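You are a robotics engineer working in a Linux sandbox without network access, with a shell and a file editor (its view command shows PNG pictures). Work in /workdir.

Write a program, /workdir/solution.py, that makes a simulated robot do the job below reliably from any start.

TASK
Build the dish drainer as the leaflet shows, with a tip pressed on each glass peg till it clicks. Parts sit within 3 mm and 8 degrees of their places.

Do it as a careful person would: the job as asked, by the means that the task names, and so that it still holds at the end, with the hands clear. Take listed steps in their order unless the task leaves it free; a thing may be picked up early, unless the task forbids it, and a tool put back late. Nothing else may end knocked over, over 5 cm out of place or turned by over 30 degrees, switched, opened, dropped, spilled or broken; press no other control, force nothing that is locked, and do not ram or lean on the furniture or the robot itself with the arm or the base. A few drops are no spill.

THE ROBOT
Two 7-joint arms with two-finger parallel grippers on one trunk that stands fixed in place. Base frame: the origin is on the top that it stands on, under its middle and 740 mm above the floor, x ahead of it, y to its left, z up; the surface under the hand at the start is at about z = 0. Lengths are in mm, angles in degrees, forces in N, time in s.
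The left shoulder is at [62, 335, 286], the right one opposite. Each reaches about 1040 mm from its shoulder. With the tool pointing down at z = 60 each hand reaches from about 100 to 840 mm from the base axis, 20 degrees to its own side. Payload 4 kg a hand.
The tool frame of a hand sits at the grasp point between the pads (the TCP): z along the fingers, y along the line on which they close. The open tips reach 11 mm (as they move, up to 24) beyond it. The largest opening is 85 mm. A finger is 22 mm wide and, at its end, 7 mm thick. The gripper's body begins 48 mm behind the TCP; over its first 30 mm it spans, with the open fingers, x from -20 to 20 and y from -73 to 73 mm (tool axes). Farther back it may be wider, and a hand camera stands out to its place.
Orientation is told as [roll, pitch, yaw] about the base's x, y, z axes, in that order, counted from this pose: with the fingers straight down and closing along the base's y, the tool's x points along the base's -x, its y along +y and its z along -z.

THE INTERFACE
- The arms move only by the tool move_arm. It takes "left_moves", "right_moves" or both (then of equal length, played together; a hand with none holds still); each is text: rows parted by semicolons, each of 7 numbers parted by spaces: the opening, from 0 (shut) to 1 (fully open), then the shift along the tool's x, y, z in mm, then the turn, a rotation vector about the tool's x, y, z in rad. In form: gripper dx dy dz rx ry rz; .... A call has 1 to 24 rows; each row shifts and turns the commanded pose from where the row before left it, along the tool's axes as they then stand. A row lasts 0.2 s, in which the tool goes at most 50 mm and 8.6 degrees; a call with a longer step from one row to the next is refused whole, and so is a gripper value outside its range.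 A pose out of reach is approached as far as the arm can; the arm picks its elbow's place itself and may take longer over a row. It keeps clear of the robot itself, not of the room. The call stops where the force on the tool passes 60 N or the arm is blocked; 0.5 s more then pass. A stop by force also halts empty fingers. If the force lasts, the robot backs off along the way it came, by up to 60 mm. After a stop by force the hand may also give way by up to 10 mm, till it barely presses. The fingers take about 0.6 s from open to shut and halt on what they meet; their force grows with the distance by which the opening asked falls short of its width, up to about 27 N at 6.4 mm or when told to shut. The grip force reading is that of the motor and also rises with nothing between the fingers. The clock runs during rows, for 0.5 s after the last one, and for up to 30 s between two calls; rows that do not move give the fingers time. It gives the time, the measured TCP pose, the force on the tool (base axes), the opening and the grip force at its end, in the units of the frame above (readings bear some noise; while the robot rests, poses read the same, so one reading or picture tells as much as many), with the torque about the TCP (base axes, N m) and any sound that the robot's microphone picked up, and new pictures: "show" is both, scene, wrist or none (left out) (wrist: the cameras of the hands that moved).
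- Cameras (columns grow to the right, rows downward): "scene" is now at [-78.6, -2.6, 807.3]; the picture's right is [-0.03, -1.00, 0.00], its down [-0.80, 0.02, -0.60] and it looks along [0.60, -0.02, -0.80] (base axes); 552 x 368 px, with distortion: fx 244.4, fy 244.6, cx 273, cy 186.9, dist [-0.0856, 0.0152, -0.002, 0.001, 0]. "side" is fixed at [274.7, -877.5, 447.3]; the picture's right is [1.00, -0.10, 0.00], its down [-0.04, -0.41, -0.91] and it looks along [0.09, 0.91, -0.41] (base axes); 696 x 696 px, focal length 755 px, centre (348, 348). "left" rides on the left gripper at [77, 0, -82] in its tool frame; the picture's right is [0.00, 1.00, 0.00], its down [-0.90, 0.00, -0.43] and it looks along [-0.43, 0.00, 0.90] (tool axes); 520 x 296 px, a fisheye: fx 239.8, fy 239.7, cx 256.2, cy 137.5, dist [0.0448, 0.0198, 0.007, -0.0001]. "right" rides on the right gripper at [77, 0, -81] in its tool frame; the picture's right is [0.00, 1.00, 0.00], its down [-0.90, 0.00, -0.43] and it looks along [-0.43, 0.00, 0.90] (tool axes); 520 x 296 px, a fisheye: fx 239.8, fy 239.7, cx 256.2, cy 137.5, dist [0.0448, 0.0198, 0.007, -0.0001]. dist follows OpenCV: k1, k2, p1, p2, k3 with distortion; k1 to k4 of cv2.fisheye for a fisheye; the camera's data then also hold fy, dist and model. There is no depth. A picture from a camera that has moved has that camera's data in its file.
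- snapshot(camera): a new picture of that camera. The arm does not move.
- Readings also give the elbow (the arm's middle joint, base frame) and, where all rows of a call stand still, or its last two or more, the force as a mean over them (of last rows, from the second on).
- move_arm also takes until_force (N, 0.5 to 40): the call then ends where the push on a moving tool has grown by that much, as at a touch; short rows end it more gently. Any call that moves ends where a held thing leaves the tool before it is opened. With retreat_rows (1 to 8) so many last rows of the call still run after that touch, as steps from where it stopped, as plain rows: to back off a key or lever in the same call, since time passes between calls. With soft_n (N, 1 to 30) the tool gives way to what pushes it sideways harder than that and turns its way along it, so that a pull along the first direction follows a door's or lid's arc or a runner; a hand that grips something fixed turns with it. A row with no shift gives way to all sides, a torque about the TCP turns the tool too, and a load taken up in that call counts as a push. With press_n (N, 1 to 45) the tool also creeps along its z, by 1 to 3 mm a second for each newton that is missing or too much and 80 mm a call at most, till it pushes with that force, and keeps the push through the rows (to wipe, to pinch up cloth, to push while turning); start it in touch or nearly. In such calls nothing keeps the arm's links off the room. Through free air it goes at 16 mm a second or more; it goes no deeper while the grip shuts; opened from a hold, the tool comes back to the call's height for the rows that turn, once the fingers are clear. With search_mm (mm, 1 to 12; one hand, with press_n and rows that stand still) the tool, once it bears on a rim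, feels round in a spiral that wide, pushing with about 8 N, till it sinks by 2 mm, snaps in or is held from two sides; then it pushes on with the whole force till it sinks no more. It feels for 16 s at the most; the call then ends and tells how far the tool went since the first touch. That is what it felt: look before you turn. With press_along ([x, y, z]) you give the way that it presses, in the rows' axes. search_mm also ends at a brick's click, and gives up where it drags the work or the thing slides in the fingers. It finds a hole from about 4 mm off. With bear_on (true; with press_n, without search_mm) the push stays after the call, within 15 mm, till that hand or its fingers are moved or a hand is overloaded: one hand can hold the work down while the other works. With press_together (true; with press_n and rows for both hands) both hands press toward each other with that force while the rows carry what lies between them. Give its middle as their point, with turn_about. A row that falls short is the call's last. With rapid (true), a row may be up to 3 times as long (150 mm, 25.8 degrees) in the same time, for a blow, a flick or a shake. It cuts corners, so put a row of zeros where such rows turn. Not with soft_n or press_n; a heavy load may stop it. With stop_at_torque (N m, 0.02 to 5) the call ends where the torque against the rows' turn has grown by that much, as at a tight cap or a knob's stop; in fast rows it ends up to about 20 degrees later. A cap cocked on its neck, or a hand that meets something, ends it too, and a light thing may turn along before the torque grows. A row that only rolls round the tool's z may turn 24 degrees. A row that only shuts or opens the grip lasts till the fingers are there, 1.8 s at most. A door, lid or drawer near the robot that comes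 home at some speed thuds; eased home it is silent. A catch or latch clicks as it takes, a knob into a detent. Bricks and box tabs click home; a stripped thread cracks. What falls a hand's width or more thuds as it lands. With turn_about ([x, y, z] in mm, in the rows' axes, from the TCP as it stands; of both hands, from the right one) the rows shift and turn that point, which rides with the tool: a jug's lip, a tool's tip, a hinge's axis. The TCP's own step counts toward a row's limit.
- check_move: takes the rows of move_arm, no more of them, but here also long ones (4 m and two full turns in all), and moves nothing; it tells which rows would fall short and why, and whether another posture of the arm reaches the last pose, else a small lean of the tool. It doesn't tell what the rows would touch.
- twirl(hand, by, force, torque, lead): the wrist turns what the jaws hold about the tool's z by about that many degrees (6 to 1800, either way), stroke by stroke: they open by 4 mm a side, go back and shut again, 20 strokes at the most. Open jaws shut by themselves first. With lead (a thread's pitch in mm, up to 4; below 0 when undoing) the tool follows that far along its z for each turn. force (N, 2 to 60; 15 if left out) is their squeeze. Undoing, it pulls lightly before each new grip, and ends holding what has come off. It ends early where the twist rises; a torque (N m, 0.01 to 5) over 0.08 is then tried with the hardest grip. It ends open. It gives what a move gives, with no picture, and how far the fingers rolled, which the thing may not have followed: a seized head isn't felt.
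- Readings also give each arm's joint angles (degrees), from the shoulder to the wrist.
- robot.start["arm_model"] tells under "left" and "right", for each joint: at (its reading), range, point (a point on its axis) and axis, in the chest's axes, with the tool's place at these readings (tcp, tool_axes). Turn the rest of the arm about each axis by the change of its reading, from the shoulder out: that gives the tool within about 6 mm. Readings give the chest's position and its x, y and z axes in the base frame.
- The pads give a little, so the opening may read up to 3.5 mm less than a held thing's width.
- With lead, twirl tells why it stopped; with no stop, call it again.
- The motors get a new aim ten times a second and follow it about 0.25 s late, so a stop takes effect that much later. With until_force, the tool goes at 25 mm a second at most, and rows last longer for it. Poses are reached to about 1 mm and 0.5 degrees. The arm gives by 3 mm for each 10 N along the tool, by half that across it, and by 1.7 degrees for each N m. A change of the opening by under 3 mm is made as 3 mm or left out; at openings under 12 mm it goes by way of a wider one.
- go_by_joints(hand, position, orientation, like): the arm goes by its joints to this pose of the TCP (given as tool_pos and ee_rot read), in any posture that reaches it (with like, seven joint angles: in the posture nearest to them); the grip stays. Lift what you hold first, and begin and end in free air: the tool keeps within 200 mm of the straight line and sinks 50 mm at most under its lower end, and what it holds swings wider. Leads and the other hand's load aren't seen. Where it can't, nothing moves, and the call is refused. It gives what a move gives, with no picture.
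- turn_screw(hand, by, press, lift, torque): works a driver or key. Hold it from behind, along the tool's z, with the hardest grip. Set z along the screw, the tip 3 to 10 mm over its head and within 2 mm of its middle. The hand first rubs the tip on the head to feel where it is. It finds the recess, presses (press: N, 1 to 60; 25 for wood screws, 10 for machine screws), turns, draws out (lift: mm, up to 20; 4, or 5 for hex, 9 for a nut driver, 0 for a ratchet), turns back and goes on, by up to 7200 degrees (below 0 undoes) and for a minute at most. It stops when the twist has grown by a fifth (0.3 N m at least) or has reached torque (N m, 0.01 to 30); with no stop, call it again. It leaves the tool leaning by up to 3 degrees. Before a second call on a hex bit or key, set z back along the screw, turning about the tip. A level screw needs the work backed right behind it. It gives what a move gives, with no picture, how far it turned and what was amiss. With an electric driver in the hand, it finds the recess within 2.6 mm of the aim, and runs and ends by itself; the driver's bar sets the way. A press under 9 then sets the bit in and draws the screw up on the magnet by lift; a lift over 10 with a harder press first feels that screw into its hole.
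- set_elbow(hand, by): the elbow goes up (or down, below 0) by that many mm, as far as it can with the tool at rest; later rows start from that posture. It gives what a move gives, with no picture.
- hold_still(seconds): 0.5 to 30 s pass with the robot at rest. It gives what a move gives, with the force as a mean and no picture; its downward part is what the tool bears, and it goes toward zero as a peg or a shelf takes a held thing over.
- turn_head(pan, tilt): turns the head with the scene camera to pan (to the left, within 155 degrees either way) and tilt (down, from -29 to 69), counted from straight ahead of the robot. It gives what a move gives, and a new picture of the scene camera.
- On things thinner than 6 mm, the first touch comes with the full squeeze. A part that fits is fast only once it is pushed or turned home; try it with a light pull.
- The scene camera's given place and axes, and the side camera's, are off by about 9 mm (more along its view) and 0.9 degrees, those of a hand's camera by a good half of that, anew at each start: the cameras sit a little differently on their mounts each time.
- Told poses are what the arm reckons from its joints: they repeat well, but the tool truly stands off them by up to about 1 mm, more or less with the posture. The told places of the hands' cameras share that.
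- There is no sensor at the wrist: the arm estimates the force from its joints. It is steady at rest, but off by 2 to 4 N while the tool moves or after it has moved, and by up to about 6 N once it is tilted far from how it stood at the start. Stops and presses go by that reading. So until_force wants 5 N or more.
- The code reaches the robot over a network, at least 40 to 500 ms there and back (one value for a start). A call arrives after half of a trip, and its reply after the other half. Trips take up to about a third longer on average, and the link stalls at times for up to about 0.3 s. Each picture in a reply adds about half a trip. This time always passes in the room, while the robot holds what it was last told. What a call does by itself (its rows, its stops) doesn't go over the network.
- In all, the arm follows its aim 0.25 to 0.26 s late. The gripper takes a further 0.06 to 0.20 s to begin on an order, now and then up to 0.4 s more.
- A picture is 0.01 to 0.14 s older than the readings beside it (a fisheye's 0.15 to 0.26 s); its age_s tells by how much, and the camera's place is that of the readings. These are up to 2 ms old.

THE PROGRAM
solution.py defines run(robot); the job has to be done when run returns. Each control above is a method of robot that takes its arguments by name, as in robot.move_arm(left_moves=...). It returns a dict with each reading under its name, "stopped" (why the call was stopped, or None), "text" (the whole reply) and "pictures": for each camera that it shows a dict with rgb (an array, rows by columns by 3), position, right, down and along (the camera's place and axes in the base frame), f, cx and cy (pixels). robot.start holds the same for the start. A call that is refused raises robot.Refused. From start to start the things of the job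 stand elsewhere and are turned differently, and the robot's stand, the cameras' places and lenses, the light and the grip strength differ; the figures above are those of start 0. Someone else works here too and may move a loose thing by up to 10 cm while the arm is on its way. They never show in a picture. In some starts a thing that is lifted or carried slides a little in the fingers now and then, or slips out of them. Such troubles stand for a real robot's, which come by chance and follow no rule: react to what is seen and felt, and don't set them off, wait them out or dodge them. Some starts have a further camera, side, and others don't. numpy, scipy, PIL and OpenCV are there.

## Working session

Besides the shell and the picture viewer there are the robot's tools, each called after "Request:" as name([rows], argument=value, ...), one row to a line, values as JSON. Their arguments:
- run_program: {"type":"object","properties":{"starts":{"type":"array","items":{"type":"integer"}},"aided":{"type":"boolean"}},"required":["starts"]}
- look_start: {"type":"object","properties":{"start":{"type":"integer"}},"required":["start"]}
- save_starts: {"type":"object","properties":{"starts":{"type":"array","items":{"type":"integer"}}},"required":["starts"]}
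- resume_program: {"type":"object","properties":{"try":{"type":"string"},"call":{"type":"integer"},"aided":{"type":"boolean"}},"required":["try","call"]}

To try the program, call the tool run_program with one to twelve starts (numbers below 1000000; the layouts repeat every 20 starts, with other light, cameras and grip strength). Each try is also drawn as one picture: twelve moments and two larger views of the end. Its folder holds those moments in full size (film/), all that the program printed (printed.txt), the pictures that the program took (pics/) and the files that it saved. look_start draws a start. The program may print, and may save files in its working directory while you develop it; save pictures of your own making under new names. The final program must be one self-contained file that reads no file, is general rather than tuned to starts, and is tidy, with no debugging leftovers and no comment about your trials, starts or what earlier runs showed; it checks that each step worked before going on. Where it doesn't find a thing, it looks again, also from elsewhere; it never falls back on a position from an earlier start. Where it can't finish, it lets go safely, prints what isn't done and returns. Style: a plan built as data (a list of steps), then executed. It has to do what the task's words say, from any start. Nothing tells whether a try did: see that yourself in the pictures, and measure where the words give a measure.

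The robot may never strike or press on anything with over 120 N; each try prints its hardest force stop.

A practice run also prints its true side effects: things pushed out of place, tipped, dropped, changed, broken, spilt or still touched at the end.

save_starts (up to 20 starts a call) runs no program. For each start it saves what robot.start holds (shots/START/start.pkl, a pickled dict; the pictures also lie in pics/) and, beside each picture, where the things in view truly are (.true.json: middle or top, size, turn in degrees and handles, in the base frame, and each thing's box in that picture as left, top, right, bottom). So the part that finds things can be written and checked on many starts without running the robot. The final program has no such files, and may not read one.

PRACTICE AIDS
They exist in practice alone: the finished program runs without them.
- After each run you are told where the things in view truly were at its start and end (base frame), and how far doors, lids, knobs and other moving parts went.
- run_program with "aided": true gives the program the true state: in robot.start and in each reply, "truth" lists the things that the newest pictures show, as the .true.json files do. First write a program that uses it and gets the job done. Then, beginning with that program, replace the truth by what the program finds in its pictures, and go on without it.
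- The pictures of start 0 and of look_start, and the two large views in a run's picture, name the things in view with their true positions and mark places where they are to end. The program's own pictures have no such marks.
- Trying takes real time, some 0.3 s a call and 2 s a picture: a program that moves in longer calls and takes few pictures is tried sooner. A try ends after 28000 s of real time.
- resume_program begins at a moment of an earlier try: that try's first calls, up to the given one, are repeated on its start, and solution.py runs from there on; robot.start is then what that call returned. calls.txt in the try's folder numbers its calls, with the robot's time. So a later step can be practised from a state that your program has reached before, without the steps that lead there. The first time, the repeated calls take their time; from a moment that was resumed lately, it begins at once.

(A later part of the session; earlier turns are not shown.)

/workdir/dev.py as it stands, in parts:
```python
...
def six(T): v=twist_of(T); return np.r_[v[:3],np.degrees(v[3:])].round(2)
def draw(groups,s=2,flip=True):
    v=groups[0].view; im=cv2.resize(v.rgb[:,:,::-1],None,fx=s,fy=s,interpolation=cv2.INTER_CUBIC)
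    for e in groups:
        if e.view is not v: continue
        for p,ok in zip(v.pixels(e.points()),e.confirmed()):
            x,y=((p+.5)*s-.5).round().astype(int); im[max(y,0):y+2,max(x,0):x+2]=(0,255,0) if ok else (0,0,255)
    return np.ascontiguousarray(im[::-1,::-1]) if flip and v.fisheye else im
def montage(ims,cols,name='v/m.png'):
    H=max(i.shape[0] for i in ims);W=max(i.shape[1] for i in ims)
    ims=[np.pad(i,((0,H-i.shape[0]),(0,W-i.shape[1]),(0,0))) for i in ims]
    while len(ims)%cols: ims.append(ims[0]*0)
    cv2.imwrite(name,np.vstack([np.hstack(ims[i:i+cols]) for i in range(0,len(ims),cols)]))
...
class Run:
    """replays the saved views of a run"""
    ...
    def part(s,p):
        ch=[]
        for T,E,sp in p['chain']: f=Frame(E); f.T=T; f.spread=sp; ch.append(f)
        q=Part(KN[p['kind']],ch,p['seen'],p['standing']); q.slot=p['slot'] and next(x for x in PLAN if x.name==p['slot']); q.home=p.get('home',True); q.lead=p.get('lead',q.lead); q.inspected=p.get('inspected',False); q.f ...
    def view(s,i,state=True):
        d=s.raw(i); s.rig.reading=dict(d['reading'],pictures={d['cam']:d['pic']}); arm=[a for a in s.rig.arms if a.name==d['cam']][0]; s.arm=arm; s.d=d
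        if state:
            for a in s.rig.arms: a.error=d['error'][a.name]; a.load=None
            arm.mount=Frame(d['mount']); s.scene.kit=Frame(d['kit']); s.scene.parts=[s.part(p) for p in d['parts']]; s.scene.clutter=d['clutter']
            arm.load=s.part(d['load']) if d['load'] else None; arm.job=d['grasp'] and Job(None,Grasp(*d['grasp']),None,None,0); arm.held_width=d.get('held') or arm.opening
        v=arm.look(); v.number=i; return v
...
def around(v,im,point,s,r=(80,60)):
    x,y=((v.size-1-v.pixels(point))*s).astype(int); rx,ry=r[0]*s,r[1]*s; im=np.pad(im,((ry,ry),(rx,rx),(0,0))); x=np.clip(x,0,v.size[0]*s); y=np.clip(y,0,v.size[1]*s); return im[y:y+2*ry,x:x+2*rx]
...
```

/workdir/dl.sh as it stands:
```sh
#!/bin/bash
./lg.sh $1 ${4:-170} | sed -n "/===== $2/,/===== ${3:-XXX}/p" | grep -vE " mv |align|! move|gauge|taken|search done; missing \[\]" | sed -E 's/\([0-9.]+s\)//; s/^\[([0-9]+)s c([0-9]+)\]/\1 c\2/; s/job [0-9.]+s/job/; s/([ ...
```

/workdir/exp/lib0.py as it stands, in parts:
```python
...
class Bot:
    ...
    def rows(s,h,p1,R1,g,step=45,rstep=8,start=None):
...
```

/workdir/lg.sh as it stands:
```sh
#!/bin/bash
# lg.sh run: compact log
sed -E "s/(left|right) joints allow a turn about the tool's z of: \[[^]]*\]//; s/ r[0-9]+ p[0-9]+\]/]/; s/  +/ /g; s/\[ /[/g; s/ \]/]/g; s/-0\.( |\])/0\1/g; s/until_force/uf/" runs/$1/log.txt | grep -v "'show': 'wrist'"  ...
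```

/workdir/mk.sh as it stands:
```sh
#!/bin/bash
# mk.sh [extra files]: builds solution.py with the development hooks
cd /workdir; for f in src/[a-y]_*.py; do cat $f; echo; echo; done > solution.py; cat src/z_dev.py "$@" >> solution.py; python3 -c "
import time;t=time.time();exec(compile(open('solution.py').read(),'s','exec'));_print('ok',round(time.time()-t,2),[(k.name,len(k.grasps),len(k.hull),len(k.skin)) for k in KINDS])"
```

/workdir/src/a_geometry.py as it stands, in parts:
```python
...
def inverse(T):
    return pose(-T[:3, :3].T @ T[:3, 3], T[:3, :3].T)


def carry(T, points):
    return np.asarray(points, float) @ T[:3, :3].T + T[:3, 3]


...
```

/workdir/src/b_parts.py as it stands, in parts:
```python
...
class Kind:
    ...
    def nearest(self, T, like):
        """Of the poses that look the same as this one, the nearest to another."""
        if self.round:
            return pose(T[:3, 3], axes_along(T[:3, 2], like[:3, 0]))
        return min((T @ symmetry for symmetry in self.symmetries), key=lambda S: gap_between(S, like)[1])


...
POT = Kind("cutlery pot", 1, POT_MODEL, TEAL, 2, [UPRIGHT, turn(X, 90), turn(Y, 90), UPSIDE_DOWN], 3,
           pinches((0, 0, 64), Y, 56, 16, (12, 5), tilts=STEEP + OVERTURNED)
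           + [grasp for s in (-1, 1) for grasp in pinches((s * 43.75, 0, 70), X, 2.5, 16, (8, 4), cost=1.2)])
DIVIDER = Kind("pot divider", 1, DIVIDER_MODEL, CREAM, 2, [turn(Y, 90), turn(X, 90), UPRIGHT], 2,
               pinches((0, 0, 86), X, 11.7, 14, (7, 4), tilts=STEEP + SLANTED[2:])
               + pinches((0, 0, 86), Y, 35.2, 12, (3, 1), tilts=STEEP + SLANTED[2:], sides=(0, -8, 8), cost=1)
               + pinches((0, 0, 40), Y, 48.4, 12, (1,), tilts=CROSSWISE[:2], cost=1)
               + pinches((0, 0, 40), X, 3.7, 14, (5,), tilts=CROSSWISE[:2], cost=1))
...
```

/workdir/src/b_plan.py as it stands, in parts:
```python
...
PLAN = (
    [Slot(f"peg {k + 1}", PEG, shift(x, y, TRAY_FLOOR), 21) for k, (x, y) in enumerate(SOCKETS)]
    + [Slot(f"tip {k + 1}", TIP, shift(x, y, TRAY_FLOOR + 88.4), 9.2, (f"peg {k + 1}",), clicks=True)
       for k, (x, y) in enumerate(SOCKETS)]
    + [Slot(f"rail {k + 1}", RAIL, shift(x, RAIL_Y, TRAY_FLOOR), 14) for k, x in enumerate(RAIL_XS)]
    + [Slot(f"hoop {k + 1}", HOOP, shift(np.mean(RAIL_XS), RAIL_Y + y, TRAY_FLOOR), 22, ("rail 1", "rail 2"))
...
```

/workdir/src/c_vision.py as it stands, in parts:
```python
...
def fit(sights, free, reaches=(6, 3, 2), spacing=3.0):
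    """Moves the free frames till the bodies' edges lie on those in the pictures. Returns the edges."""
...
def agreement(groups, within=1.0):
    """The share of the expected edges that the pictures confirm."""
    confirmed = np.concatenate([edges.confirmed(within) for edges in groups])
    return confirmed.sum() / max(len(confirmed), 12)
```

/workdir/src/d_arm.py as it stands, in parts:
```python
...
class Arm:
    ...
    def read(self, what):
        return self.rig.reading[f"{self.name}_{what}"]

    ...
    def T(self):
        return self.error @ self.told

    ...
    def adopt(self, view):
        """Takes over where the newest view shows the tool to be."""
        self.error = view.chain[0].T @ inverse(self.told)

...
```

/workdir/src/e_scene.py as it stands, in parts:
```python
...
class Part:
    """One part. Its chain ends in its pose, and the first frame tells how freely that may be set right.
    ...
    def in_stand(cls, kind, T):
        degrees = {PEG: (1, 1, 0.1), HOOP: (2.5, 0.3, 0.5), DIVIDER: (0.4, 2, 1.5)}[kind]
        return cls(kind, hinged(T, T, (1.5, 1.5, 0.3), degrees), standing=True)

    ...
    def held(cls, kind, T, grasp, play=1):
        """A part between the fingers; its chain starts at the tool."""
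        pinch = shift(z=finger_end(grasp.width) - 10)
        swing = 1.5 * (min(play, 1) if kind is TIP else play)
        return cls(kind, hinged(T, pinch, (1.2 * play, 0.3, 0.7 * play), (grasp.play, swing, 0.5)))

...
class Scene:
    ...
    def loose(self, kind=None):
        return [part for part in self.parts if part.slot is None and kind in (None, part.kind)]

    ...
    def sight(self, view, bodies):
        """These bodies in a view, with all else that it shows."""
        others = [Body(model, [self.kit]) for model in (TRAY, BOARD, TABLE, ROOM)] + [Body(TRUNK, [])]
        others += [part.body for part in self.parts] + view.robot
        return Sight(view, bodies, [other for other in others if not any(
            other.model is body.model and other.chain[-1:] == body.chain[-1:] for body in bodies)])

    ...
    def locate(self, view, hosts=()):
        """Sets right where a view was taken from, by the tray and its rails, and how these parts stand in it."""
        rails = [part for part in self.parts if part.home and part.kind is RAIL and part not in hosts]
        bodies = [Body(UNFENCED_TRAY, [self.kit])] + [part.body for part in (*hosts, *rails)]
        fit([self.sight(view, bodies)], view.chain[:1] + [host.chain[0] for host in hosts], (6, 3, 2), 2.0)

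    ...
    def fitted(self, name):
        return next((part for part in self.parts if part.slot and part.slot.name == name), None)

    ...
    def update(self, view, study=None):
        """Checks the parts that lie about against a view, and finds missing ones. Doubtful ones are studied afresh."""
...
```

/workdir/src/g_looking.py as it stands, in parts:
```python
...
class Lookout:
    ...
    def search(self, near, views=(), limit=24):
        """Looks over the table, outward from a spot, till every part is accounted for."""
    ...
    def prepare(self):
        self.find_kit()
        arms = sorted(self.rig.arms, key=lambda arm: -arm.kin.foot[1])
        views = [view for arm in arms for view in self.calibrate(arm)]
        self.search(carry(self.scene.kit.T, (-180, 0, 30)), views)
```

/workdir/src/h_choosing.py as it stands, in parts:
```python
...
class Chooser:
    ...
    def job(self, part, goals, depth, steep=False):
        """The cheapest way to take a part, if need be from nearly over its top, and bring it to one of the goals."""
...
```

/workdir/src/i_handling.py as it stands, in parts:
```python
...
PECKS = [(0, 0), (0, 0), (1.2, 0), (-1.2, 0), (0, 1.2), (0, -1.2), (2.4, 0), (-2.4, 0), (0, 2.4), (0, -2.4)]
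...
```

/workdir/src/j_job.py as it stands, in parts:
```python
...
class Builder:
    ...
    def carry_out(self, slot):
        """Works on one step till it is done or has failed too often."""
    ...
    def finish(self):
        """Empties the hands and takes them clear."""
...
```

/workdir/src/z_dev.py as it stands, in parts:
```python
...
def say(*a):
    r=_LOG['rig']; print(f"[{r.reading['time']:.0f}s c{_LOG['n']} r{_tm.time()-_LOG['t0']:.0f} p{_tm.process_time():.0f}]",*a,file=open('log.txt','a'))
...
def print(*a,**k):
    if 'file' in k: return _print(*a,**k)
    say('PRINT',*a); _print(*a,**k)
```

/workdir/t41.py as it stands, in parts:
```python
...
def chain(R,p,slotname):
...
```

```bash
cd /workdir && export OMP_NUM_THREADS=1 OPENBLAS_NUM_THREADS=1 && cat > t46.py <<'E'
from dev import *
ims=[]
for run,i in [(a.split(':')[0],int(a.split(':')[1])) for a in sys.argv[1:]]:
    R=Run(run); v=R.view(i); a=R.arm; sc=R.scene; pot=sc.fitted('pot')
    sc.locate(v,[pot] if pot else []); a.adopt(v); ld=a.load
    e=fit([sc.sight(v,v.robot[-1:])],ld.chain[:1],(6,3,2),2.0)
    e2=fit([sc.sight(v,[pot.body])],pot.chain[:1],(2,),2.0) if pot else []
    print(i,'load',six(inverse(ld.chain[0].expected)@ld.chain[0].T),round(agreement(e,1.2),2),'pot',pot and six(inverse(sc.kit.T@pot.slot.place)@POT.nearest(pot.T,sc.kit.T)),a.job.grasp.T[:3,3].round())
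    c=carry(a.T@ld.T,(0,0,40)); ims.append(around(v,draw(e+e2,4),c,4,(70,75)))
    ims.append(around(v,cv2.resize(v.rgb[::-1,::-1,::-1],None,fx=4,fy=4,interpolation=cv2.INTER_CUBIC),c,4,(70,75)))
montage(ims,2 if len(ims)<6 else 4)
E
python3 t46.py 018_start111:109 018_start111:113; ./dl.sh 018_start111 divider | cut -c1-150
```

```text
109 load [ 0.51  0.06 -0.18  0.07  0.65  0.05] 0.83 pot [ 0.15  0.12 -0.39  0.65  0.32  0.09] [  0.   0. 103.]
113 load [-0.75  0.03 -0.78 -0.03 -0.78  0.5 ] 0.81 pot [ 0.46  0.16 -0.37  0.71  0.25  0.  ] [  0.   0. 103.]
1118 c556 ===== divider
1118 c556 job divider[358,-334,58] tilt0 yaw-0 d0 L1.00 right g0 cost1.23 pick tilt0 cam90 place tilt0 cam90
1136 c561 view 104 
1231 c614 PRINT divider: the pot divider does not go in
1308 c663 PRINT divider: the pot divider does not go in
1319 c667 FORGET divider[355,-334,78] tilt0 yaw-0 dinf L0.00
1324 c670 view 129  +divider[407,-333,35] tilt88 yaw0 d256 L0.43;
1324 c670 job divider[407,-333,35] tilt88 yaw0 d256 L0.43 right g55 cost5.08 pick tilt33 cam-180 place tilt55 cam1
1336 c673 view 130 
1442 c726 PRINT divider: the pot divider does not go in
1470 c741 PRINT divider: the pot divider did not touch where it should
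1470 c741 SET_DOWN [166. 56. 28.]
1470 c741 PRINT divider: the right arm has no free way to its goal
1489 c745 FORGET divider[357,-338,65] tilt0 yaw-180 dinf L0.00
1496 c748 view 148  +divider[407,-338,34] tilt89 yaw1 d245 L0.84;
1496 c748 job divider[407,-338,34] tilt89 yaw1 d245 L0.84 None
1496 c748 job divider[407,-338,34] tilt89 yaw1 d245 L0.84 right g58 cost2.99 pick tilt2 cam1 place tilt0 cam90
1509 c752 view 149 
1519 c756 SET_DOWN [287. 226. 37.]
1544 c769 view 151  -divider[286,233,17] tilt89 yaw-90 d188 L0.00; +divider[286,233,16] tilt86 yaw90 d189 L0.69;
1544 c769 job divider[286,233,16] tilt86 yaw90 d189 L0.69 left g49 cost5.24 pick tilt56 cam-90 place tilt30 cam-0
1566 c776 view 152  -divider[286,233,16] tilt87 yaw89 d193 L0.69; +divider[286,233,16] tilt87 yaw89 d193 L0.69;
1615 c794 misfit divider [155] [0.6 1] 0.97
1615 c794 ===== REVIEW
1638 c801 misfit peg 1 [156,157,158] [-0.1 0] 0.89
1638 c801 misfit peg 2 [156,157,158] [0 0] 0.85
1638 c801 misfit peg 3 [156,157,158] [-3.8 0] 0.93
1638 c801 misfit peg 4 [156,157,158] [-2.7 0] 0.9
1638 c801 misfit peg 5 [156,157,158] [-2.1 1] 0.93
1638 c801 misfit tip 1 [156,157,158] [-0.2 1.] 1.0
1638 c801 misfit tip 2 [156,157,158] [-0.2 1] 1.0
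1638 c801 misfit tip 3 [156,157,158] [-0.2 1] 1.0
1638 c801 misfit tip 4 [156,157,158] [-0.3 0] 1.0
1638 c801 misfit tip 5 [156,157,158] [0.2 0] 1.0
1638 c801 misfit rail 1 [156,157,158] [0.2 0] 0.92
1638 c801 misfit rail 2 [156,157,158] [0.5 0] 0.87
1638 c801 misfit hoop 1 [156,157,158] [0.3 2] 0.84
1638 c801 misfit hoop 2 [156,157,158] [0.6 2] 0.85
1638 c801 misfit hoop 3 [156,157,158] [0.2 0] 0.87
1638 c801 misfit hoop 4 [156,157,158] [0.1 0] 0.88
1638 c801 misfit hoop 5 [156,157,158] [0.1 0] 0.86
1638 c801 misfit hoop 6 [156,157,158] [0.2 2.] 0.82
1638 c801 misfit pot [156,157,158] [1.4 0] 0.92
1638 c801 misfit divider [156,157,158] [-0.6 0] 0.96
1651 c802 PRINT The dish drainer is built.
```

View /workdir/v/m.png

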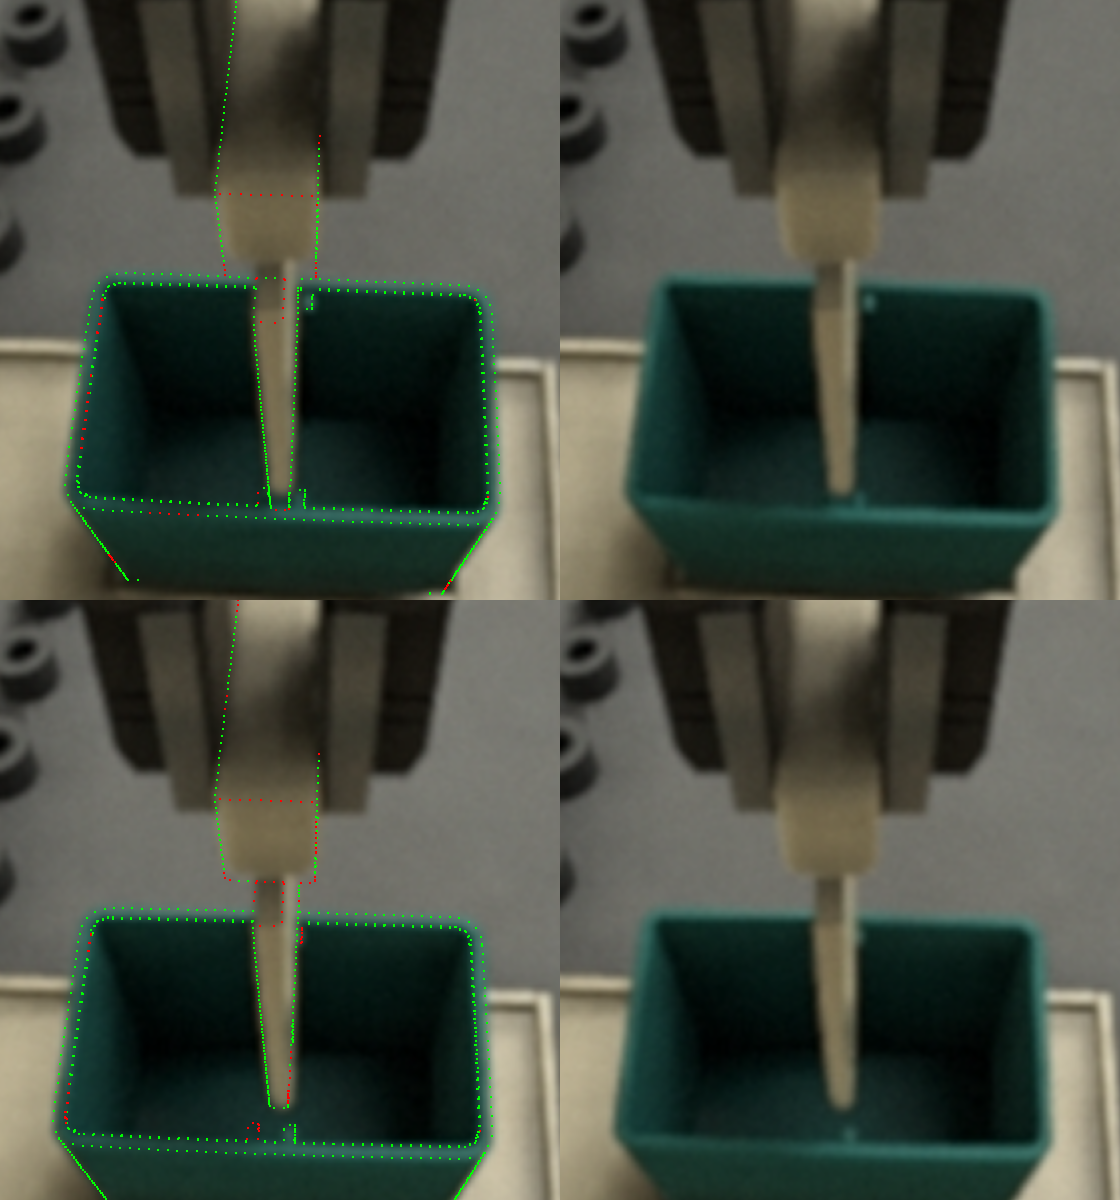

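```bash
cd /workdir && cat > stat.py <<'E'
import sys,re,glob
pat=sys.argv[1]
for d in sorted(sum([glob.glob(f'runs/{p}_start*') for p in pat.split(',')],[])):
    L=open(d+'/log.txt').read().split('\n'); step=None; cnt={}
    for l in L:
        m=re.search(r'===== (.*)',l)
        if m: step=m.group(1)
        if re.search(r"mv (\d+) \{'until_force': 7\} .*stopped",l): cnt[step]=cnt.get(step,0)+1
    out={}
    for k in ('peg','tip','rail','hoop','pot','divider'):
        out[k]=''.join(str(min(cnt.get(f'{k} {i}' if n>1 else k,0),9)) for n in [dict(peg=5,tip=5,rail=2,hoop=6,pot=1,divider=1)[k]] for i in range(1,n+1))
    j=[l for l in L if ' job ' in l and 'divider' in l][:1]
    print(d[5:],*out.values(),j and j[0].split('L1.00')[-1])
E
python3 stat.py 012,015,018; ./lg.sh 018_start113 150 | sed -n '/===== divider/,/REVIEW/p' | grep -E "stopped|align|PRINT|gauge|job" | cut -c1-105 | sed 's/tool \[.*\] ok/ok/; s/F \[.*//' | head -60
```

```text
012_start20 00002 23100 00 000000 0 0 []
012_start21 00000 00000 00 020002 7 2  right g0 cost1.24 pick tilt0 cam-90 place tilt1 cam-91
012_start22 00000 00000 00 020200 9 0 []
012_start23 00003 21420 00 000000 0 0 []
012_start25 00000 00000 00 000000 0 0  right g0 cost1.23 pick tilt0 cam-90 place tilt0 cam-90
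012_start27 00000 00000 00 000000 0 0 []
012_start28 00000 00000 02 200220 9 0 []
012_start30 00000 99000 00 000000 0 0 []
012_start31 00002 13132 00 000000 0 0 []
012_start33 00000 23810 00 000000 0 0 []
012_start34 00000 33290 00 000000 0 0 []
012_start36 00000 43300 00 000000 0 0 []
015_start40 00002 12241 00 202020 0 2  right g0 cost1.21 pick tilt0 cam90 place tilt1 cam90
015_start41 00000 11111 30 220000 0 0  right g0 cost0.72 pick tilt0 cam-90 place tilt0 cam-90
015_start42 00000 41211 00 000000 0 0  right g0 cost1.05 pick tilt0 cam-90 place tilt0 cam-90
015_start43 00002 12121 00 000000 0 0  left g0 cost0.49 pick tilt0 cam-90 place tilt1 cam-90
015_start44 00000 11121 00 002200 0 0  left g0 cost0.70 pick tilt0 cam-90 place tilt1 cam-90
015_start45 00000 11005 10 000000 0 0 []
015_start46 00000 11210 01 200020 1 0  left g0 cost0.70 pick tilt0 cam-90 place tilt0 cam-90
015_start47 01000 11111 00 000000 0 3  left g0 cost0.78 pick tilt0 cam-90 place tilt0 cam-90
015_start48 00000 21144 00 201020 0 2  right g0 cost1.23 pick tilt0 cam-90 place tilt1 cam-90
015_start49 00000 11119 20 020000 0 0  left g0 cost0.57 pick tilt0 cam-90 place tilt0 cam-90
015_start54 00003 21121 00 000002 0 4  left g0 cost0.49 pick tilt0 cam-90 place tilt1 cam-90
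015_start56 00000 11119 00 000000 0 0  left g0 cost0.68 pick tilt0 cam-90 place tilt1 cam-90
018_start102 00013 11111 00 240000 0 2  right g0 cost1.56 pick tilt0 cam90 place tilt1 cam90
018_start105 00002 12911 00 200000 0 5  right g0 cost1.25 pick tilt0 cam-90 place tilt0 cam-90
018_start106 00000 12112 00 020202 0 0  left g0 cost0.73 pick tilt0 cam-90 place tilt0 cam-90
018_start109 00000 11141 00 000000 0 0  left g0 cost0.60 pick tilt0 cam-90 place tilt1 cam-90
018_start111 00000 11211 30 002000 0 9  right g0 cost1.23 pick tilt0 cam90 place tilt0 cam90
018_start112 00003 15515 30 000220 0 0  right g0 cost0.64 pick tilt0 cam-90 place tilt0 cam-90
018_start113 00000 31111 00 000000 0 9  right g0 cost1.24 pick tilt0 cam-90 place tilt0 cam-90
018_start115 00000 11111 00 002000 0 0  left g0 cost0.63 pick tilt0 cam-90 place tilt1 cam-90
018_start116 00000 11211 00 000000 0 2  left g0 cost0.70 pick tilt0 cam-90 place tilt1 cam-90
018_start117 00000 12111 20 000200 0 4  right g0 cost0.67 pick tilt0 cam-90 place tilt1 cam-90
018_start118 00003 11111 00 002000 0 0  left g0 cost0.52 pick tilt0 cam-90 place tilt1 cam-90
018_start119 01000 11141 00 002000 0 0  left g0 cost0.59 pick tilt0 cam-90 place tilt1 cam-90
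[1083s c529] job 0.1s divider[359.9, -384.6, 57.5] tilt0 yaw0 d0 L1.00 right g0 cost1.24 pick tilt0 cam-9
[1114s c542] align 102 load [0.5 0.3 0.3 -0.4 -0.9 -0.8] ok 0.75
[1118s c544] align 103 load [0.1 0 -0.2 0. 0. 0.1] ok 0.76
[1123s c546] mv 9 {'uf': 7} foot [0.3 0 73. -0.2 -0.2 -0.1] 
[1126s c548] align 104 load [0 0. 0. 0. 0 0.] ok 0.74
[1130s c550] mv 12 {'uf': 7} foot [-3.3 0.2 73. -0.3 -0.2 -0.1] 
[1130s c550] gauge [-0.4 0 1.]
[1133s c552] align 105 load [-0.1 0.1 -0.2 0.1 -0.5 -0.4] ok 0.76
[1138s c554] mv 9 {'uf': 7} foot [0 -0.5 72.8 0.1 -0.3 0.2] 
[1140s c556] align 106 load [-0.2 0 0.3 0.1 0.6 0.2] ok 0.78
[1145s c558] mv 10 {'uf': 7} foot [0.4 1.4 71.8 -0.2 0.1 0.2] 
[1147s c560] align 107 load [0.2 0. -0.3 0.1 -0.5 0.] ok 0.76
[1152s c562] mv 10 {'uf': 7} foot [-0.3 -1.2 72.8 0.1 0. 0.1] 
[1154s c564] align 108 load [-0.1 0 0.3 0. 0.4 0.1] ok 0.77
[1160s c566] mv 10 {'uf': 7} foot [-0.9 -0.1 71.2 -0.3 -0.2 -0.1] 
[1162s c568] align 109 load [0.1 0. -0.3 0.1 -0.7 -0.1] ok 0.75
[1167s c570] mv 9 {'uf': 7} foot [1.3 0.4 71.7 0.1 0.1 0] 
[1169s c572] align 110 load [-0.1 0 0.3 0 0.8 0.2] ok 0.79
[1174s c574] mv 10 {'uf': 7} foot [0.7 2.8 71.5 0.2 -0.2 0] 
[1177s c576] align 111 load [0.1 0. -0.2 0. -0.2 -0.1] ok 0.77
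[1182s c578] mv 10 {'uf': 7} foot [-0.2 -1.8 72.5 0 0 0.1] 
[1184s c580] align 112 load [-0.1 0 0.3 0 0.4 0.1] ok 0.79
[1190s c582] mv 10 {'uf': 7} foot [-2.1 0.4 71.9 -0.4 0. -0.1] 
[1192s c584] align 113 load [0.1 0. -0.3 0. -0.7 -0.1] ok 0.73
[1198s c586] mv 10 {'uf': 7} foot [2.8 0.9 71.6 0.4 0. -0.1] 
[1199s c587] PRINT divider: the pot divider does not go in
[1206s c591] align 114 load [-0.2 -0.1 0.3 0 0.8 0.3] ok 0.84
[1209s c593] align 115 load [0 0 0 0 0. 0] ok 0.83
[1213s c595] ! move_arm stopped in row 9 (right hand): the force on the tool changed by as much as was as
[1215s c597] align 116 load [0. 0. 0. 0. 0 0.] ok 0.83
[1220s c599] ! move_arm stopped in row 8 (right hand): the force on the tool changed by as much as was as
[1220s c599] gauge [0.2 0. -0.4]
[1222s c601] align 117 load [-0.1 0. 0.3 0. 0.1 0.] ok 0.83
[1226s c603] ! move_arm stopped in row 8 (right hand): the force on the tool changed by as much as was as
[1228s c605] align 118 load [0 0 0 0. -0.1 0.] ok 0.84
[1232s c607] ! move_arm stopped in row 8 (right hand): the force on the tool changed by as much as was as
[1234s c609] align 119 load [0. 0. 0 0 -0.1 0.] ok 0.84
[1239s c611] ! move_arm stopped in row 9 (right hand): the force on the tool changed by as much as was as
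[1241s c613] align 120 load [0 0. 0. 0. 0 0] ok 0.83
[1249s c616] ! move_arm stopped in row 13 (right hand): the force on the tool changed by as much as was a
[1253s c619] job 0.2s divider[359.9, -384.6, 57.5] tilt0 yaw0 d0 L1.00 right g0 cost0.49 pick tilt0 cam-9
[1270s c629] align 122 load [0.7 0.4 0.6 0.6 -0.7 -0.4] ok 0.74
[1274s c631] align 123 load [0. 0.1 -0.3 0 -0.1 -0.2] ok 0.73
[1291s c635] mv 24 {'uf': 9} foot [-0.9 0.2 1.3 0.2 0.4 0.1] 
```

```bash
cd /workdir && cat > t47.py <<'E'
import sys,re,glob,numpy as np
np.set_printoptions(suppress=True,precision=1)
def replies(d):
    R={}
    for b in open(d+'/replies.txt').read().split('--- ')[1:]:
        n=int(b.split()[0]); R[n]=b
    return R
def val(b,k): return np.array(eval(re.search(k+r': (\[.*?\])',b).group(1)))
for d in sys.argv[1:]:
    d='runs/'+d; R=replies(d); L=open(d+'/log.txt').read().split('===== divider')[1].split('=====')[0].split('PRINT')[0].split('\n'); rows=[]
    for l in L:
        m=re.search(r"c(\d+) .*mv (\d+) \{'until_force': (\d+)\} foot (\[.*?\])",l)
        if m and int(m.group(2))>=7:
            b=R[int(m.group(1))]; arm='left' if 'left_moves' in b.split('\n')[0] else 'right'
            p,r=val(b,arm+'_tool_pos'),val(b,arm+'_ee_rot'); f=np.array(m.group(4)[1:-1].split(),float)
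            from scipy.spatial.transform import Rotation
            foot=p+Rotation.from_euler('xyz',r,degrees=True).apply([0,0,-103]); rows.append((foot,r,f,'stopped' in l))
    print(d,arm,'  '.join(f"{(a-rows[0][0]).round(1)}{'x' if s else ' ok'}" for a,r,f,s in rows).replace('  ',' ').replace('  ',' '),'| est end',rows[-1][2][:3])
E
python3 t47.py 018_start{102,105,106,109,111,112,113,115,116,117,118,119} 015_start{40,47,48,54}
```

```text
runs/018_start102 right [0. 0. 0.]x [2.6 0.4 0.3]x [ 0. 0.4 -6. ] ok [ -0.3 1.5 -42. ] ok [ 0.3 1.8 -71.8]x | est end [0.2 0.5 0.3]
runs/018_start105 right [0. 0. 0.]x [-3.3 -1.6 0.8]x [ 0.2 -1.9 0.6]x [ 0.1 -0.7 0.6]x [-0. -3.4 0.4]x [-1.1 -2.7 -5.5] ok [ -1.1 -3. -42. ] ok [ -1.1 -3.2 -71.4]x | est end [-1.3  0.7  0.1]
runs/018_start106 left [0. 0. 0.] ok [ 1.1 -0.5 -35.1] ok [ 1.3 -0.7 -62.4]x | est end [ 0.7 -0.1  3.3]
runs/018_start109 left [0. 0. 0.] ok [ 0.8 -1.1 -36.6] ok [ 1.4 -1.3 -64.2]x | est end [0.6 0.  2.3]
runs/018_start111 right [0. 0. 0.]x [ 2.9 -0.3 0.1]x [-0.1 2.4 -1.5]x [-0.2 -1. 0.2]x [-0.1 4.8 -1.6]x [ 0.5 1.8 -1.4]x [-2.1 -1.9 0.2]x [ 0.7 1.7 -1.3]x [-0.1 5.4 -0.3]x [ 2.1 2.4 -1.4]x [-2.3 -0.6 0.3]x | est end [-2.6 -0.3 72.6]
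runs/018_start112 right [0. 0. 0.] ok [ 0.3 -0.3 -35.4] ok [ -0.1 0. -64.4]x | est end [-0.7  0.4  1.3]
runs/018_start113 right [0. 0. 0.]x [-3.7 0.2 0.1]x [-0.3 -1.7 0.6]x [-0.1 1.1 -0.1]x [-1.1 -2.1 0.4]x [-1.9 -0.5 -0.7]x [ 0.3 -1. -0.6]x [ 0.2 2.4 -0.3]x [-1.1 -2.6 0.4]x [-3.2 -0. -0. ]x [ 1.8 -0.7 -0.6]x | est end [ 2.8  0.9 71.6]
runs/018_start115 left [0. 0. 0.] ok [ 0.3 -0.2 -36. ] ok [ 0.7 -1. -66.1]x | est end [ 0.4 -0.2 -0.1]
runs/018_start116 left [0. 0. 0.]x [-3.9 -0.1 0.5]x [-0.4 0.1 -5.3] ok [ -0.1 -0.5 -41.6] ok [ -0.5 -0.5 -71.6]x | est end [-0.3  0.5  0.1]
runs/018_start117 right [0. 0. 0.]x [-4.2 0.6 0.1]x [-0.2 -0.2 -1.1]x [-0.4 1.1 -1.1]x [-1. -1. -5.7] ok [ -0.4 -0.8 -42. ] ok [ -0.4 -0.8 -72. ]x | est end [-0.   0.  -0.1]
runs/018_start118 left [0. 0. 0.] ok [ 0.1 -0.7 -35.8] ok [ 0.4 -0.4 -64.7]x | est end [-0.3  0.6  1.1]
runs/018_start119 left [0. 0. 0.] ok [ 0.2 -0.1 -36.9] ok [ 1.1 -0.3 -66. ]x | est end [ 0.7 -1.   0.2]
runs/015_start40 right [0. 0. 0.]x [ 2.9 -0.8 0.5]x [-0.5 -0.1 -5.7] ok [ 0.1 1. -41.5] ok [ 0.6 1.8 -71.5]x | est end [ 0.4  0.4 -0.1]
runs/015_start47 left [0. 0. 0.]x [-3.4 -0. 0.6]x [0.3 0.5 0.6]x [-0.4 1.1 -5.4] ok [ -0.5 0.6 -41.8] ok [ -1.5 0.4 -71.3]x | est end [-1.5  0.9 -0.1]
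runs/015_start48 right [0. 0. 0.]x [-4.1 0. 0. ]x [-1.4 -0.3 -6.1] ok [ -1.1 -0.4 -41.6] ok [ -1.6 -0.2 -72.4]x | est end [-1.   1.  -0.6]
runs/015_start54 left [0. 0. 0.]x [-3.3 0.5 -0.2]x [ 0.3 0.3 -0. ]x [-0.1 1.4 -0.7]x [-0.4 -0.9 -6. ] ok [ 0.3 -0. -42.7] ok [ 0.1 0.3 -72.2]x | est end [ 0.2  0.3 -0. ]
```

```bash
cd /workdir && grep -l search_mm exp/* runs/*/solution.py 2>/dev/null | head; ls exp; cat exp/res.py | head -40; for d in 102 105 111 112; do ./dl.sh 018_start$d "tip 1" "rail 1" | grep -vE "misfit|=====" | grep -B3 -A2 PRINT | cut -c1-170; echo; done
```

```text
runs/008_start20/solution.py
runs/008_start21/solution.py
runs/009_start21/solution.py
runs/010_start21/solution.py
runs/010_start25/solution.py
runs/011_start21/solution.py
runs/013_start28/solution.py
drop.py
e1.py
e2.py
e3.py
e4.py
e5.py
e6.py
e7.py
e8.py
e9.py
lib0.py
noise.py
part1.py
res.py
def restore(robot,run,i):
    import pickle,glob
    base='/workdir/runs/'+run; now=robot.start; first=pickle.load(open(base+'/start.pkl','rb'))
    robot.start=dict(first,**now); rig=Rig(robot); sc=Scene(rig); d=pickle.load(open(f'{base}/views/{i}.pkl','rb'))
    KN={k.name:k for k in KINDS}
    def part(p):
        ch=[]
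        for T,E,sp in p['chain']: f=Frame(E); f.T=T; f.spread=sp; ch.append(f)
        q=Part(KN[p['kind']],ch,p['seen'],p['standing']); q.slot=p['slot'] and next(x for x in PLAN if x.name==p['slot']); q.home=p.get('home',True); q.lead=p.get('lead',q.lead); q.inspected=p.get('inspected',False); q.fast=p.get('fast',True); return q
    mounts=d.get('mounts')
    if not mounts:
        mounts={}
        for k in range(8,len(glob.glob(base+'/views/*'))): e=pickle.load(open(f'{base}/views/{k}.pkl','rb')); mounts[e['cam']]=e['mount']
    for a in rig.arms:
        a.error=d['error'][a.name]; a.mount=Frame(mounts[a.name])
        if a.name==d['cam']:
            arm=a
            if d['load']: a.load=part(d['load']); a.job=Job(None,Grasp(*d['grasp']),None,None,0); a.held_width=d.get('held') or a.opening; a.asked=0
    sc.kit=Frame(d['kit']); sc.parts=[part(p) for p in d['parts']]; sc.clutter=d['clutter']
    return rig,sc,arm
SL={s.name:s for s in PLAN}
566 c271 view 54  -tip[194,-226,21] tilt0 yaw-0 d156 L0.46; +tip[194,-225,21] tilt0 yaw-0 d156 L0.54;
609 c296 job tip[135,-255,10] tilt0 yaw-0 d270 L0.28 left g6 cost1.21 pick tilt15 cam-30 place tilt15 cam30
616 c300 view 59 
624 c304 PRINT tip 5: the fingers missed the peg tip
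633 c310 view 60  -tip[135,-256,10] tilt0 yaw-0 d182 L0.00; +tip[135,-256,10] tilt0 yaw-0 d182 L0.31;
635 c311 job tip[135,-256,10] tilt0 yaw-0 d182 L0.31 left g6 cost1.23 pick tilt15 cam30 place tilt15 cam30

326 c148 view 32 
336 c152 view 33 
338 c153 job tip[197,-93,8] tilt90 yaw-178 d181 L0.48 left g58 cost4.02 pick tilt60 cam2 place tilt30 cam60
348 c157 PRINT tip 1: the left arm has no free way to its goal
349 c158 job tip[197,-93,8] tilt90 yaw-178 d181 L0.48 None
349 c158 job tip[141,-23,10] tilt0 yaw-0 d201 L0.51 left g0 cost0.86 pick tilt0 cam-120 place tilt1 cam-30
--
454 c219 job tip[198,-96,8] tilt90 yaw-181 d181 L0.48 None
454 c219 job tip[199,-412,9] tilt0 yaw0 d283 L0.28 right g56 cost3.63 pick tilt30 cam180 place tilt30 cam-30
473 c225 view 44  -tip[197,-411,9] tilt0 yaw-0 d161 L0.28; +tip[197,-411,9] tilt0 yaw-0 d161 L0.98;
563 c278 PRINT tip 3: the peg tip does not go in
570 c282 FORGET tip[464,-36,129] tilt0 yaw-210 dinf L0.00
576 c286 view 57  +tip[463,-39,121] tilt1 yaw-0 d0 L1.00;
--
597 c298 job tip[154,-374,9] tilt0 yaw-0 d172 L0.62 left g6 cost2.01 pick tilt15 cam30 place tilt15 cam60
615 c304 FORGET tip[154,-374,9] tilt0 yaw-0 d172 L0.62
615 c304 view 60  -tip[154,-374,9] tilt0 yaw-0 d172 L0.62;
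615 c304 PRINT tip 4: things are not as they were last seen round the peg tip
623 c309 view 61  +tip[121,-431,10] tilt0 yaw-0 d306 L0.01;
625 c310 job tip[198,-96,8] tilt90 yaw-181 d181 L0.48 None

476 c224 view 43 
522 c251 job tip[227,-222,21] tilt0 yaw-0 d219 L0.38 left g0 cost0.61 pick tilt0 cam-90 place tilt1 cam-30
528 c254 view 48  -tip[182,-238,10] tilt0 yaw-0 d172 L0.23; +tip[182,-238,10] tilt0 yaw-0 d171 L0.54;
541 c259 PRINT tip 4: the fingers missed the peg tip
551 c265 FORGET tip[229,-224,21] tilt0 yaw-0 d161 L0.00
551 c265 view 49  -tip[229,-224,21] tilt0 yaw-0 d161 L0.00; +tip[287,-291,21] tilt0 yaw-0 d200 L0.24;

564 c288 job tip[162,-325,8] tilt90 yaw-9 d181 L0.29 None
564 c288 job tip[191,-441,9] tilt0 yaw-0 d195 L0.33 right g57 cost2.77 pick tilt30 cam-60 place tilt30 cam-60
578 c293 view 59  -tip[194,-442,9] tilt0 yaw0 d161 L0.33; +tip[194,-442,9] tilt0 yaw0 d160 L0.47;
586 c297 PRINT tip 4: the fingers missed the peg tip
587 c298 job tip[162,-325,8] tilt90 yaw-9 d181 L0.29 None
595 c303 view 60  -tip[194,-442,9] tilt0 yaw0 d187 L0.00; +tip[194,-442,9] tilt0 yaw-0 d187 L0.20;
```

```bash
cd /workdir && for d in 008_start20 008_start21 009_start21 010_start21 010_start25 011_start21 013_start28; do echo $d; grep -A22 -E "^--- .*search_mm" runs/$d/replies.txt 2>/dev/null | grep -vE "^(left|right|time|chest|head|truth|picture|--$|$)" | sed -E "s/'(left|right)_moves': '[^']*',//; s/^--- ([0-9]+) move_arm/c\1/" | grep -vE "^c[0-9]+ \{ ?(\}|'show|'until)|^--- " | cut -c1-210 | head -8; done
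```

```text
008_start20
008_start21
009_start21
010_start21
c129 { 'press_n': 9, 'search_mm': 3, 'press_along': '[-0.025626377734662913, -0.002366012848999913, 0.99966879052..'}
the right tool went since the first touch: [1.1, -1.0, -1.5]
c138 { 'press_n': 9, 'search_mm': 3, 'press_along': '[0.022821081880627116, -0.002060627468123646, 0.999737441549..'}
the right tool went since the first touch: [-0.4, 1.2, -2.5]
010_start25
c422 { 'press_n': 9, 'search_mm': 3, 'press_along': '[-0.022162260751627215, 0.0005082018000374012, 0.99975425777..'}
the right tool went since the first touch: [1.3, -1.4, -6.6]
c435 { 'press_n': 9, 'search_mm': 3, 'press_along': '[0.05843051722023953, 0.0007228783078650488, 0.9982912160809..'}
the right tool went since the first touch: [-3.5, -2.1, -12.7]
c508 { 'press_n': 9, 'search_mm': 3, 'press_along': '[-0.010855673953431299, 0.003208789162130224, 0.999935926954..'}
the right tool went since the first touch: [1.3, 0.8, 0.1]
011_start21
013_start28
c8 { 'press_n': 9, 'search_mm': 4}
the left tool went since the first touch: [-1.0, 1.4, -14.0]
c14 { 'press_n': 9, 'search_mm': 4}
the left tool went since the first touch: [4.6, 3.8, -2.6]
c20 { 'press_n': 9, 'search_mm': 4}
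the left tool went since the first touch: [0.2, 4.5, 0.0]
c26 { 'press_n': 9, 'search_mm': 4}
the left tool went since the first touch: [-6.4, -1.6, -1.0]
```

```bash
cd /workdir && for x in 102:301:304 111:255:259 112:294:297; do IFS=: read s a b <<<$x; echo == $s; awk -v a=$a -v b=$b '/^--- /{on=($2>=a&&$2<=b)} on' runs/018_start$s/replies.txt | grep -E "^---|stopped|fell|short|_tool_pos|width|contact" | awk '/^---/{print; arm=($0~/left_moves/)?"left":"right"; next} $0~"^"arm||/stop|short/' | cut -c1-200 | sed -E "s/'[0-9. -]+\.\.'//" | tr '\n' ' ' | sed 's/--- /\n/g; s/left_//g; s/right_//g'; echo; done
```

```text
== 102

301 move_arm {'moves': '0.36235 -0.04383 0.33813 30.95378 0.00090 0.00407 -0.00019', 'until_force': 9} tool_pos: [144.2, -261.4, 48.9] contact_force: [0.2, -0.7, 0.1] gripper_width: 30.8 left hand out of reach, approached as far as the arm can: row 1 (row 1: the arm would meet the robot's body; short by 8.0 mm and 0.0 degrees) 
302 move_arm {'moves': '0.36235 0.03788 0.05404 1.89930 -0.00008 0.00037 -0.00002; 0..', 'until_force': 9} tool_pos: [144.6, -261.4, 48.2] contact_force: [0.0, 0.2, 0.8] gripper_width: 30.8 
303 move_arm {'moves': '0.36235 0.00000 0.00000 0.00000 0.00000 0.00000 0.00000; 0.3..'} tool_pos: [144.6, -261.4, 48.2] contact_force: [0.0, 0.2, 0.7] gripper_width: 30.8 
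304 move_arm {'moves': '0.36235 -0.18960 0.09785 -8.20382 0.00030 0.00136 -0.00006; ..'} tool_pos: [149.6, -264.4, 72.1] contact_force: [0.4, 0.9, -0.1] gripper_width: 31.2 
== 111

255 move_arm {'moves': '0.36235 2.38059 -1.54063 30.79098 0.00115 -0.00455 -0.00378', 'until_force': 9} tool_pos: [229.2, -223.5, 51.5] contact_force: [0.6, 0.3, 3.6] gripper_width: 31.0 
256 move_arm {'moves': '0.36235 0.02187 0.01411 1.97993 0.00016 -0.00040 -0.00054; 0..', 'until_force': 9} tool_pos: [228.5, -224.0, 37.8] contact_force: [1.1, -0.8, 3.0] gripper_width: 31.0 
257 move_arm {'moves': '0.00000 0.00000 0.00000 0.00000 0.00000 0.00000 0.00000; 0.0..'} tool_pos: [228.4, -224.0, 37.9] contact_force: [1.1, -0.8, 3.2] gripper_width: 0.0 
258 move_arm {'moves': '0.36235 0.00000 0.00000 0.00000 0.00000 0.00000 0.00000; 0.3..'} tool_pos: [228.4, -224.0, 37.8] contact_force: [1.1, -0.9, 3.0] gripper_width: 31.0 
259 move_arm {'moves': '0.36235 -0.01743 -0.02502 -9.01000 -0.00011 0.00049 0.00064;..'} tool_pos: [228.4, -224.2, 83.4] contact_force: [1.3, 1.6, 1.7] gripper_width: 31.0 
== 112

294 move_arm {'moves': '0.28000 1.84331 -2.03305 30.08687 -0.00323 0.00318 -0.00085', 'until_force': 9} tool_pos: [200.4, -453.6, 43.1] contact_force: [-0.5, 1.7, 1.2] gripper_width: 23.6 
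295 move_arm {'moves': '0.28000 0.04129 -0.01709 1.98628 -0.00046 0.00045 -0.00012; ..', 'until_force': 9} tool_pos: [198.8, -450.1, 35.2] contact_force: [-0.2, 0.3, 1.9] gripper_width: 23.6 stopped in row 7 (right hand): the force on the tool changed by as much as was asked; the commanded pose now lies on the row's line, as far along as the tool got 
296 move_arm {'moves': '0.28000 0.00000 0.00000 0.00000 0.00000 0.00000 0.00000; 0.2..'} tool_pos: [198.8, -450.1, 35.2] contact_force: [-0.3, 0.3, 1.9] gripper_width: 23.6 
297 move_arm {'moves': '0.28000 0.11222 -0.12751 -8.05020 0.00075 -0.00041 -0.00078;..'} tool_pos: [209.8, -467.3, 69.7] contact_force: [-0.3, 1.7, -0.2] gripper_width: 23.6 
```

```bash
cd /workdir && cat > exp/div.py <<'E'

# ---- divider test
_ALL=list(DIVIDER.grasps); _V=dict(name='E',pecks=[])
_held=Part.held.__func__
def _h(cls,kind,T,grasp,play=1):
    p=_held(cls,kind,T,grasp,play)
    if kind is DIVIDER and _V['name']=='T' and play<=1: p.chain[0].spread[4]=np.radians(0.4)
    return p
Part.held=classmethod(_h)
PECKS[:]=[(0,0),(0,0),(1.2,0),(-1.2,0),(0,1.2),(0,-1.2),(1.2,1.2),(-1.2,-1.2),(1.2,-1.2),(-1.2,1.2),(2.4,0),(-2.4,0),(0,2.4),(0,-2.4)]
_peck=peck
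def peck(arm,goal,depth,into):
    r=_peck(arm,goal,depth,into); _V['pecks'].append(round(float(r),1)); return r
def _run(robot):
    b=Builder(robot); b.lookout.search=lambda *a,_s=b.lookout.search,**k:_s(*a,**dict(k,limit=0 if b.scene.loose(POT) else 3)); b.lookout.prepare()
    SL={s.name:s for s in PLAN}; b.scene.lost_near=None; b.carry_out(SL['pot']); slot=SL['divider']
    order='BTEBTBTEB' if _START%2 else 'TBEBTBETB'
    for v in order:
        _V.update(name=v,pecks=[]); DIVIDER.grasps=[g for g in _ALL if abs(g.width-(35.2 if v=='B' else 11.7))<1]
        b.carry_out(slot); part=b.scene.fitted('divider'); say('RESULT',v,_V['pecks'],bool(part))
        if not part or b.rig.reading['time']>800: break
        part.slot=None; part.home=False; part.chain=Part.in_stand(DIVIDER,part.T).chain
    b.finish()
E
./mk.sh exp/div.py
```

```text
ok 0.92 [('glass peg', 25, 120, 8), ('peg tip', 78, 68, 10), ('bamboo rail', 135, 304, 88), ('plate hoop', 138, 360, 40), ('cutlery pot', 42, 1404, 70), ('pot divider', 76, 156, 23)]
```

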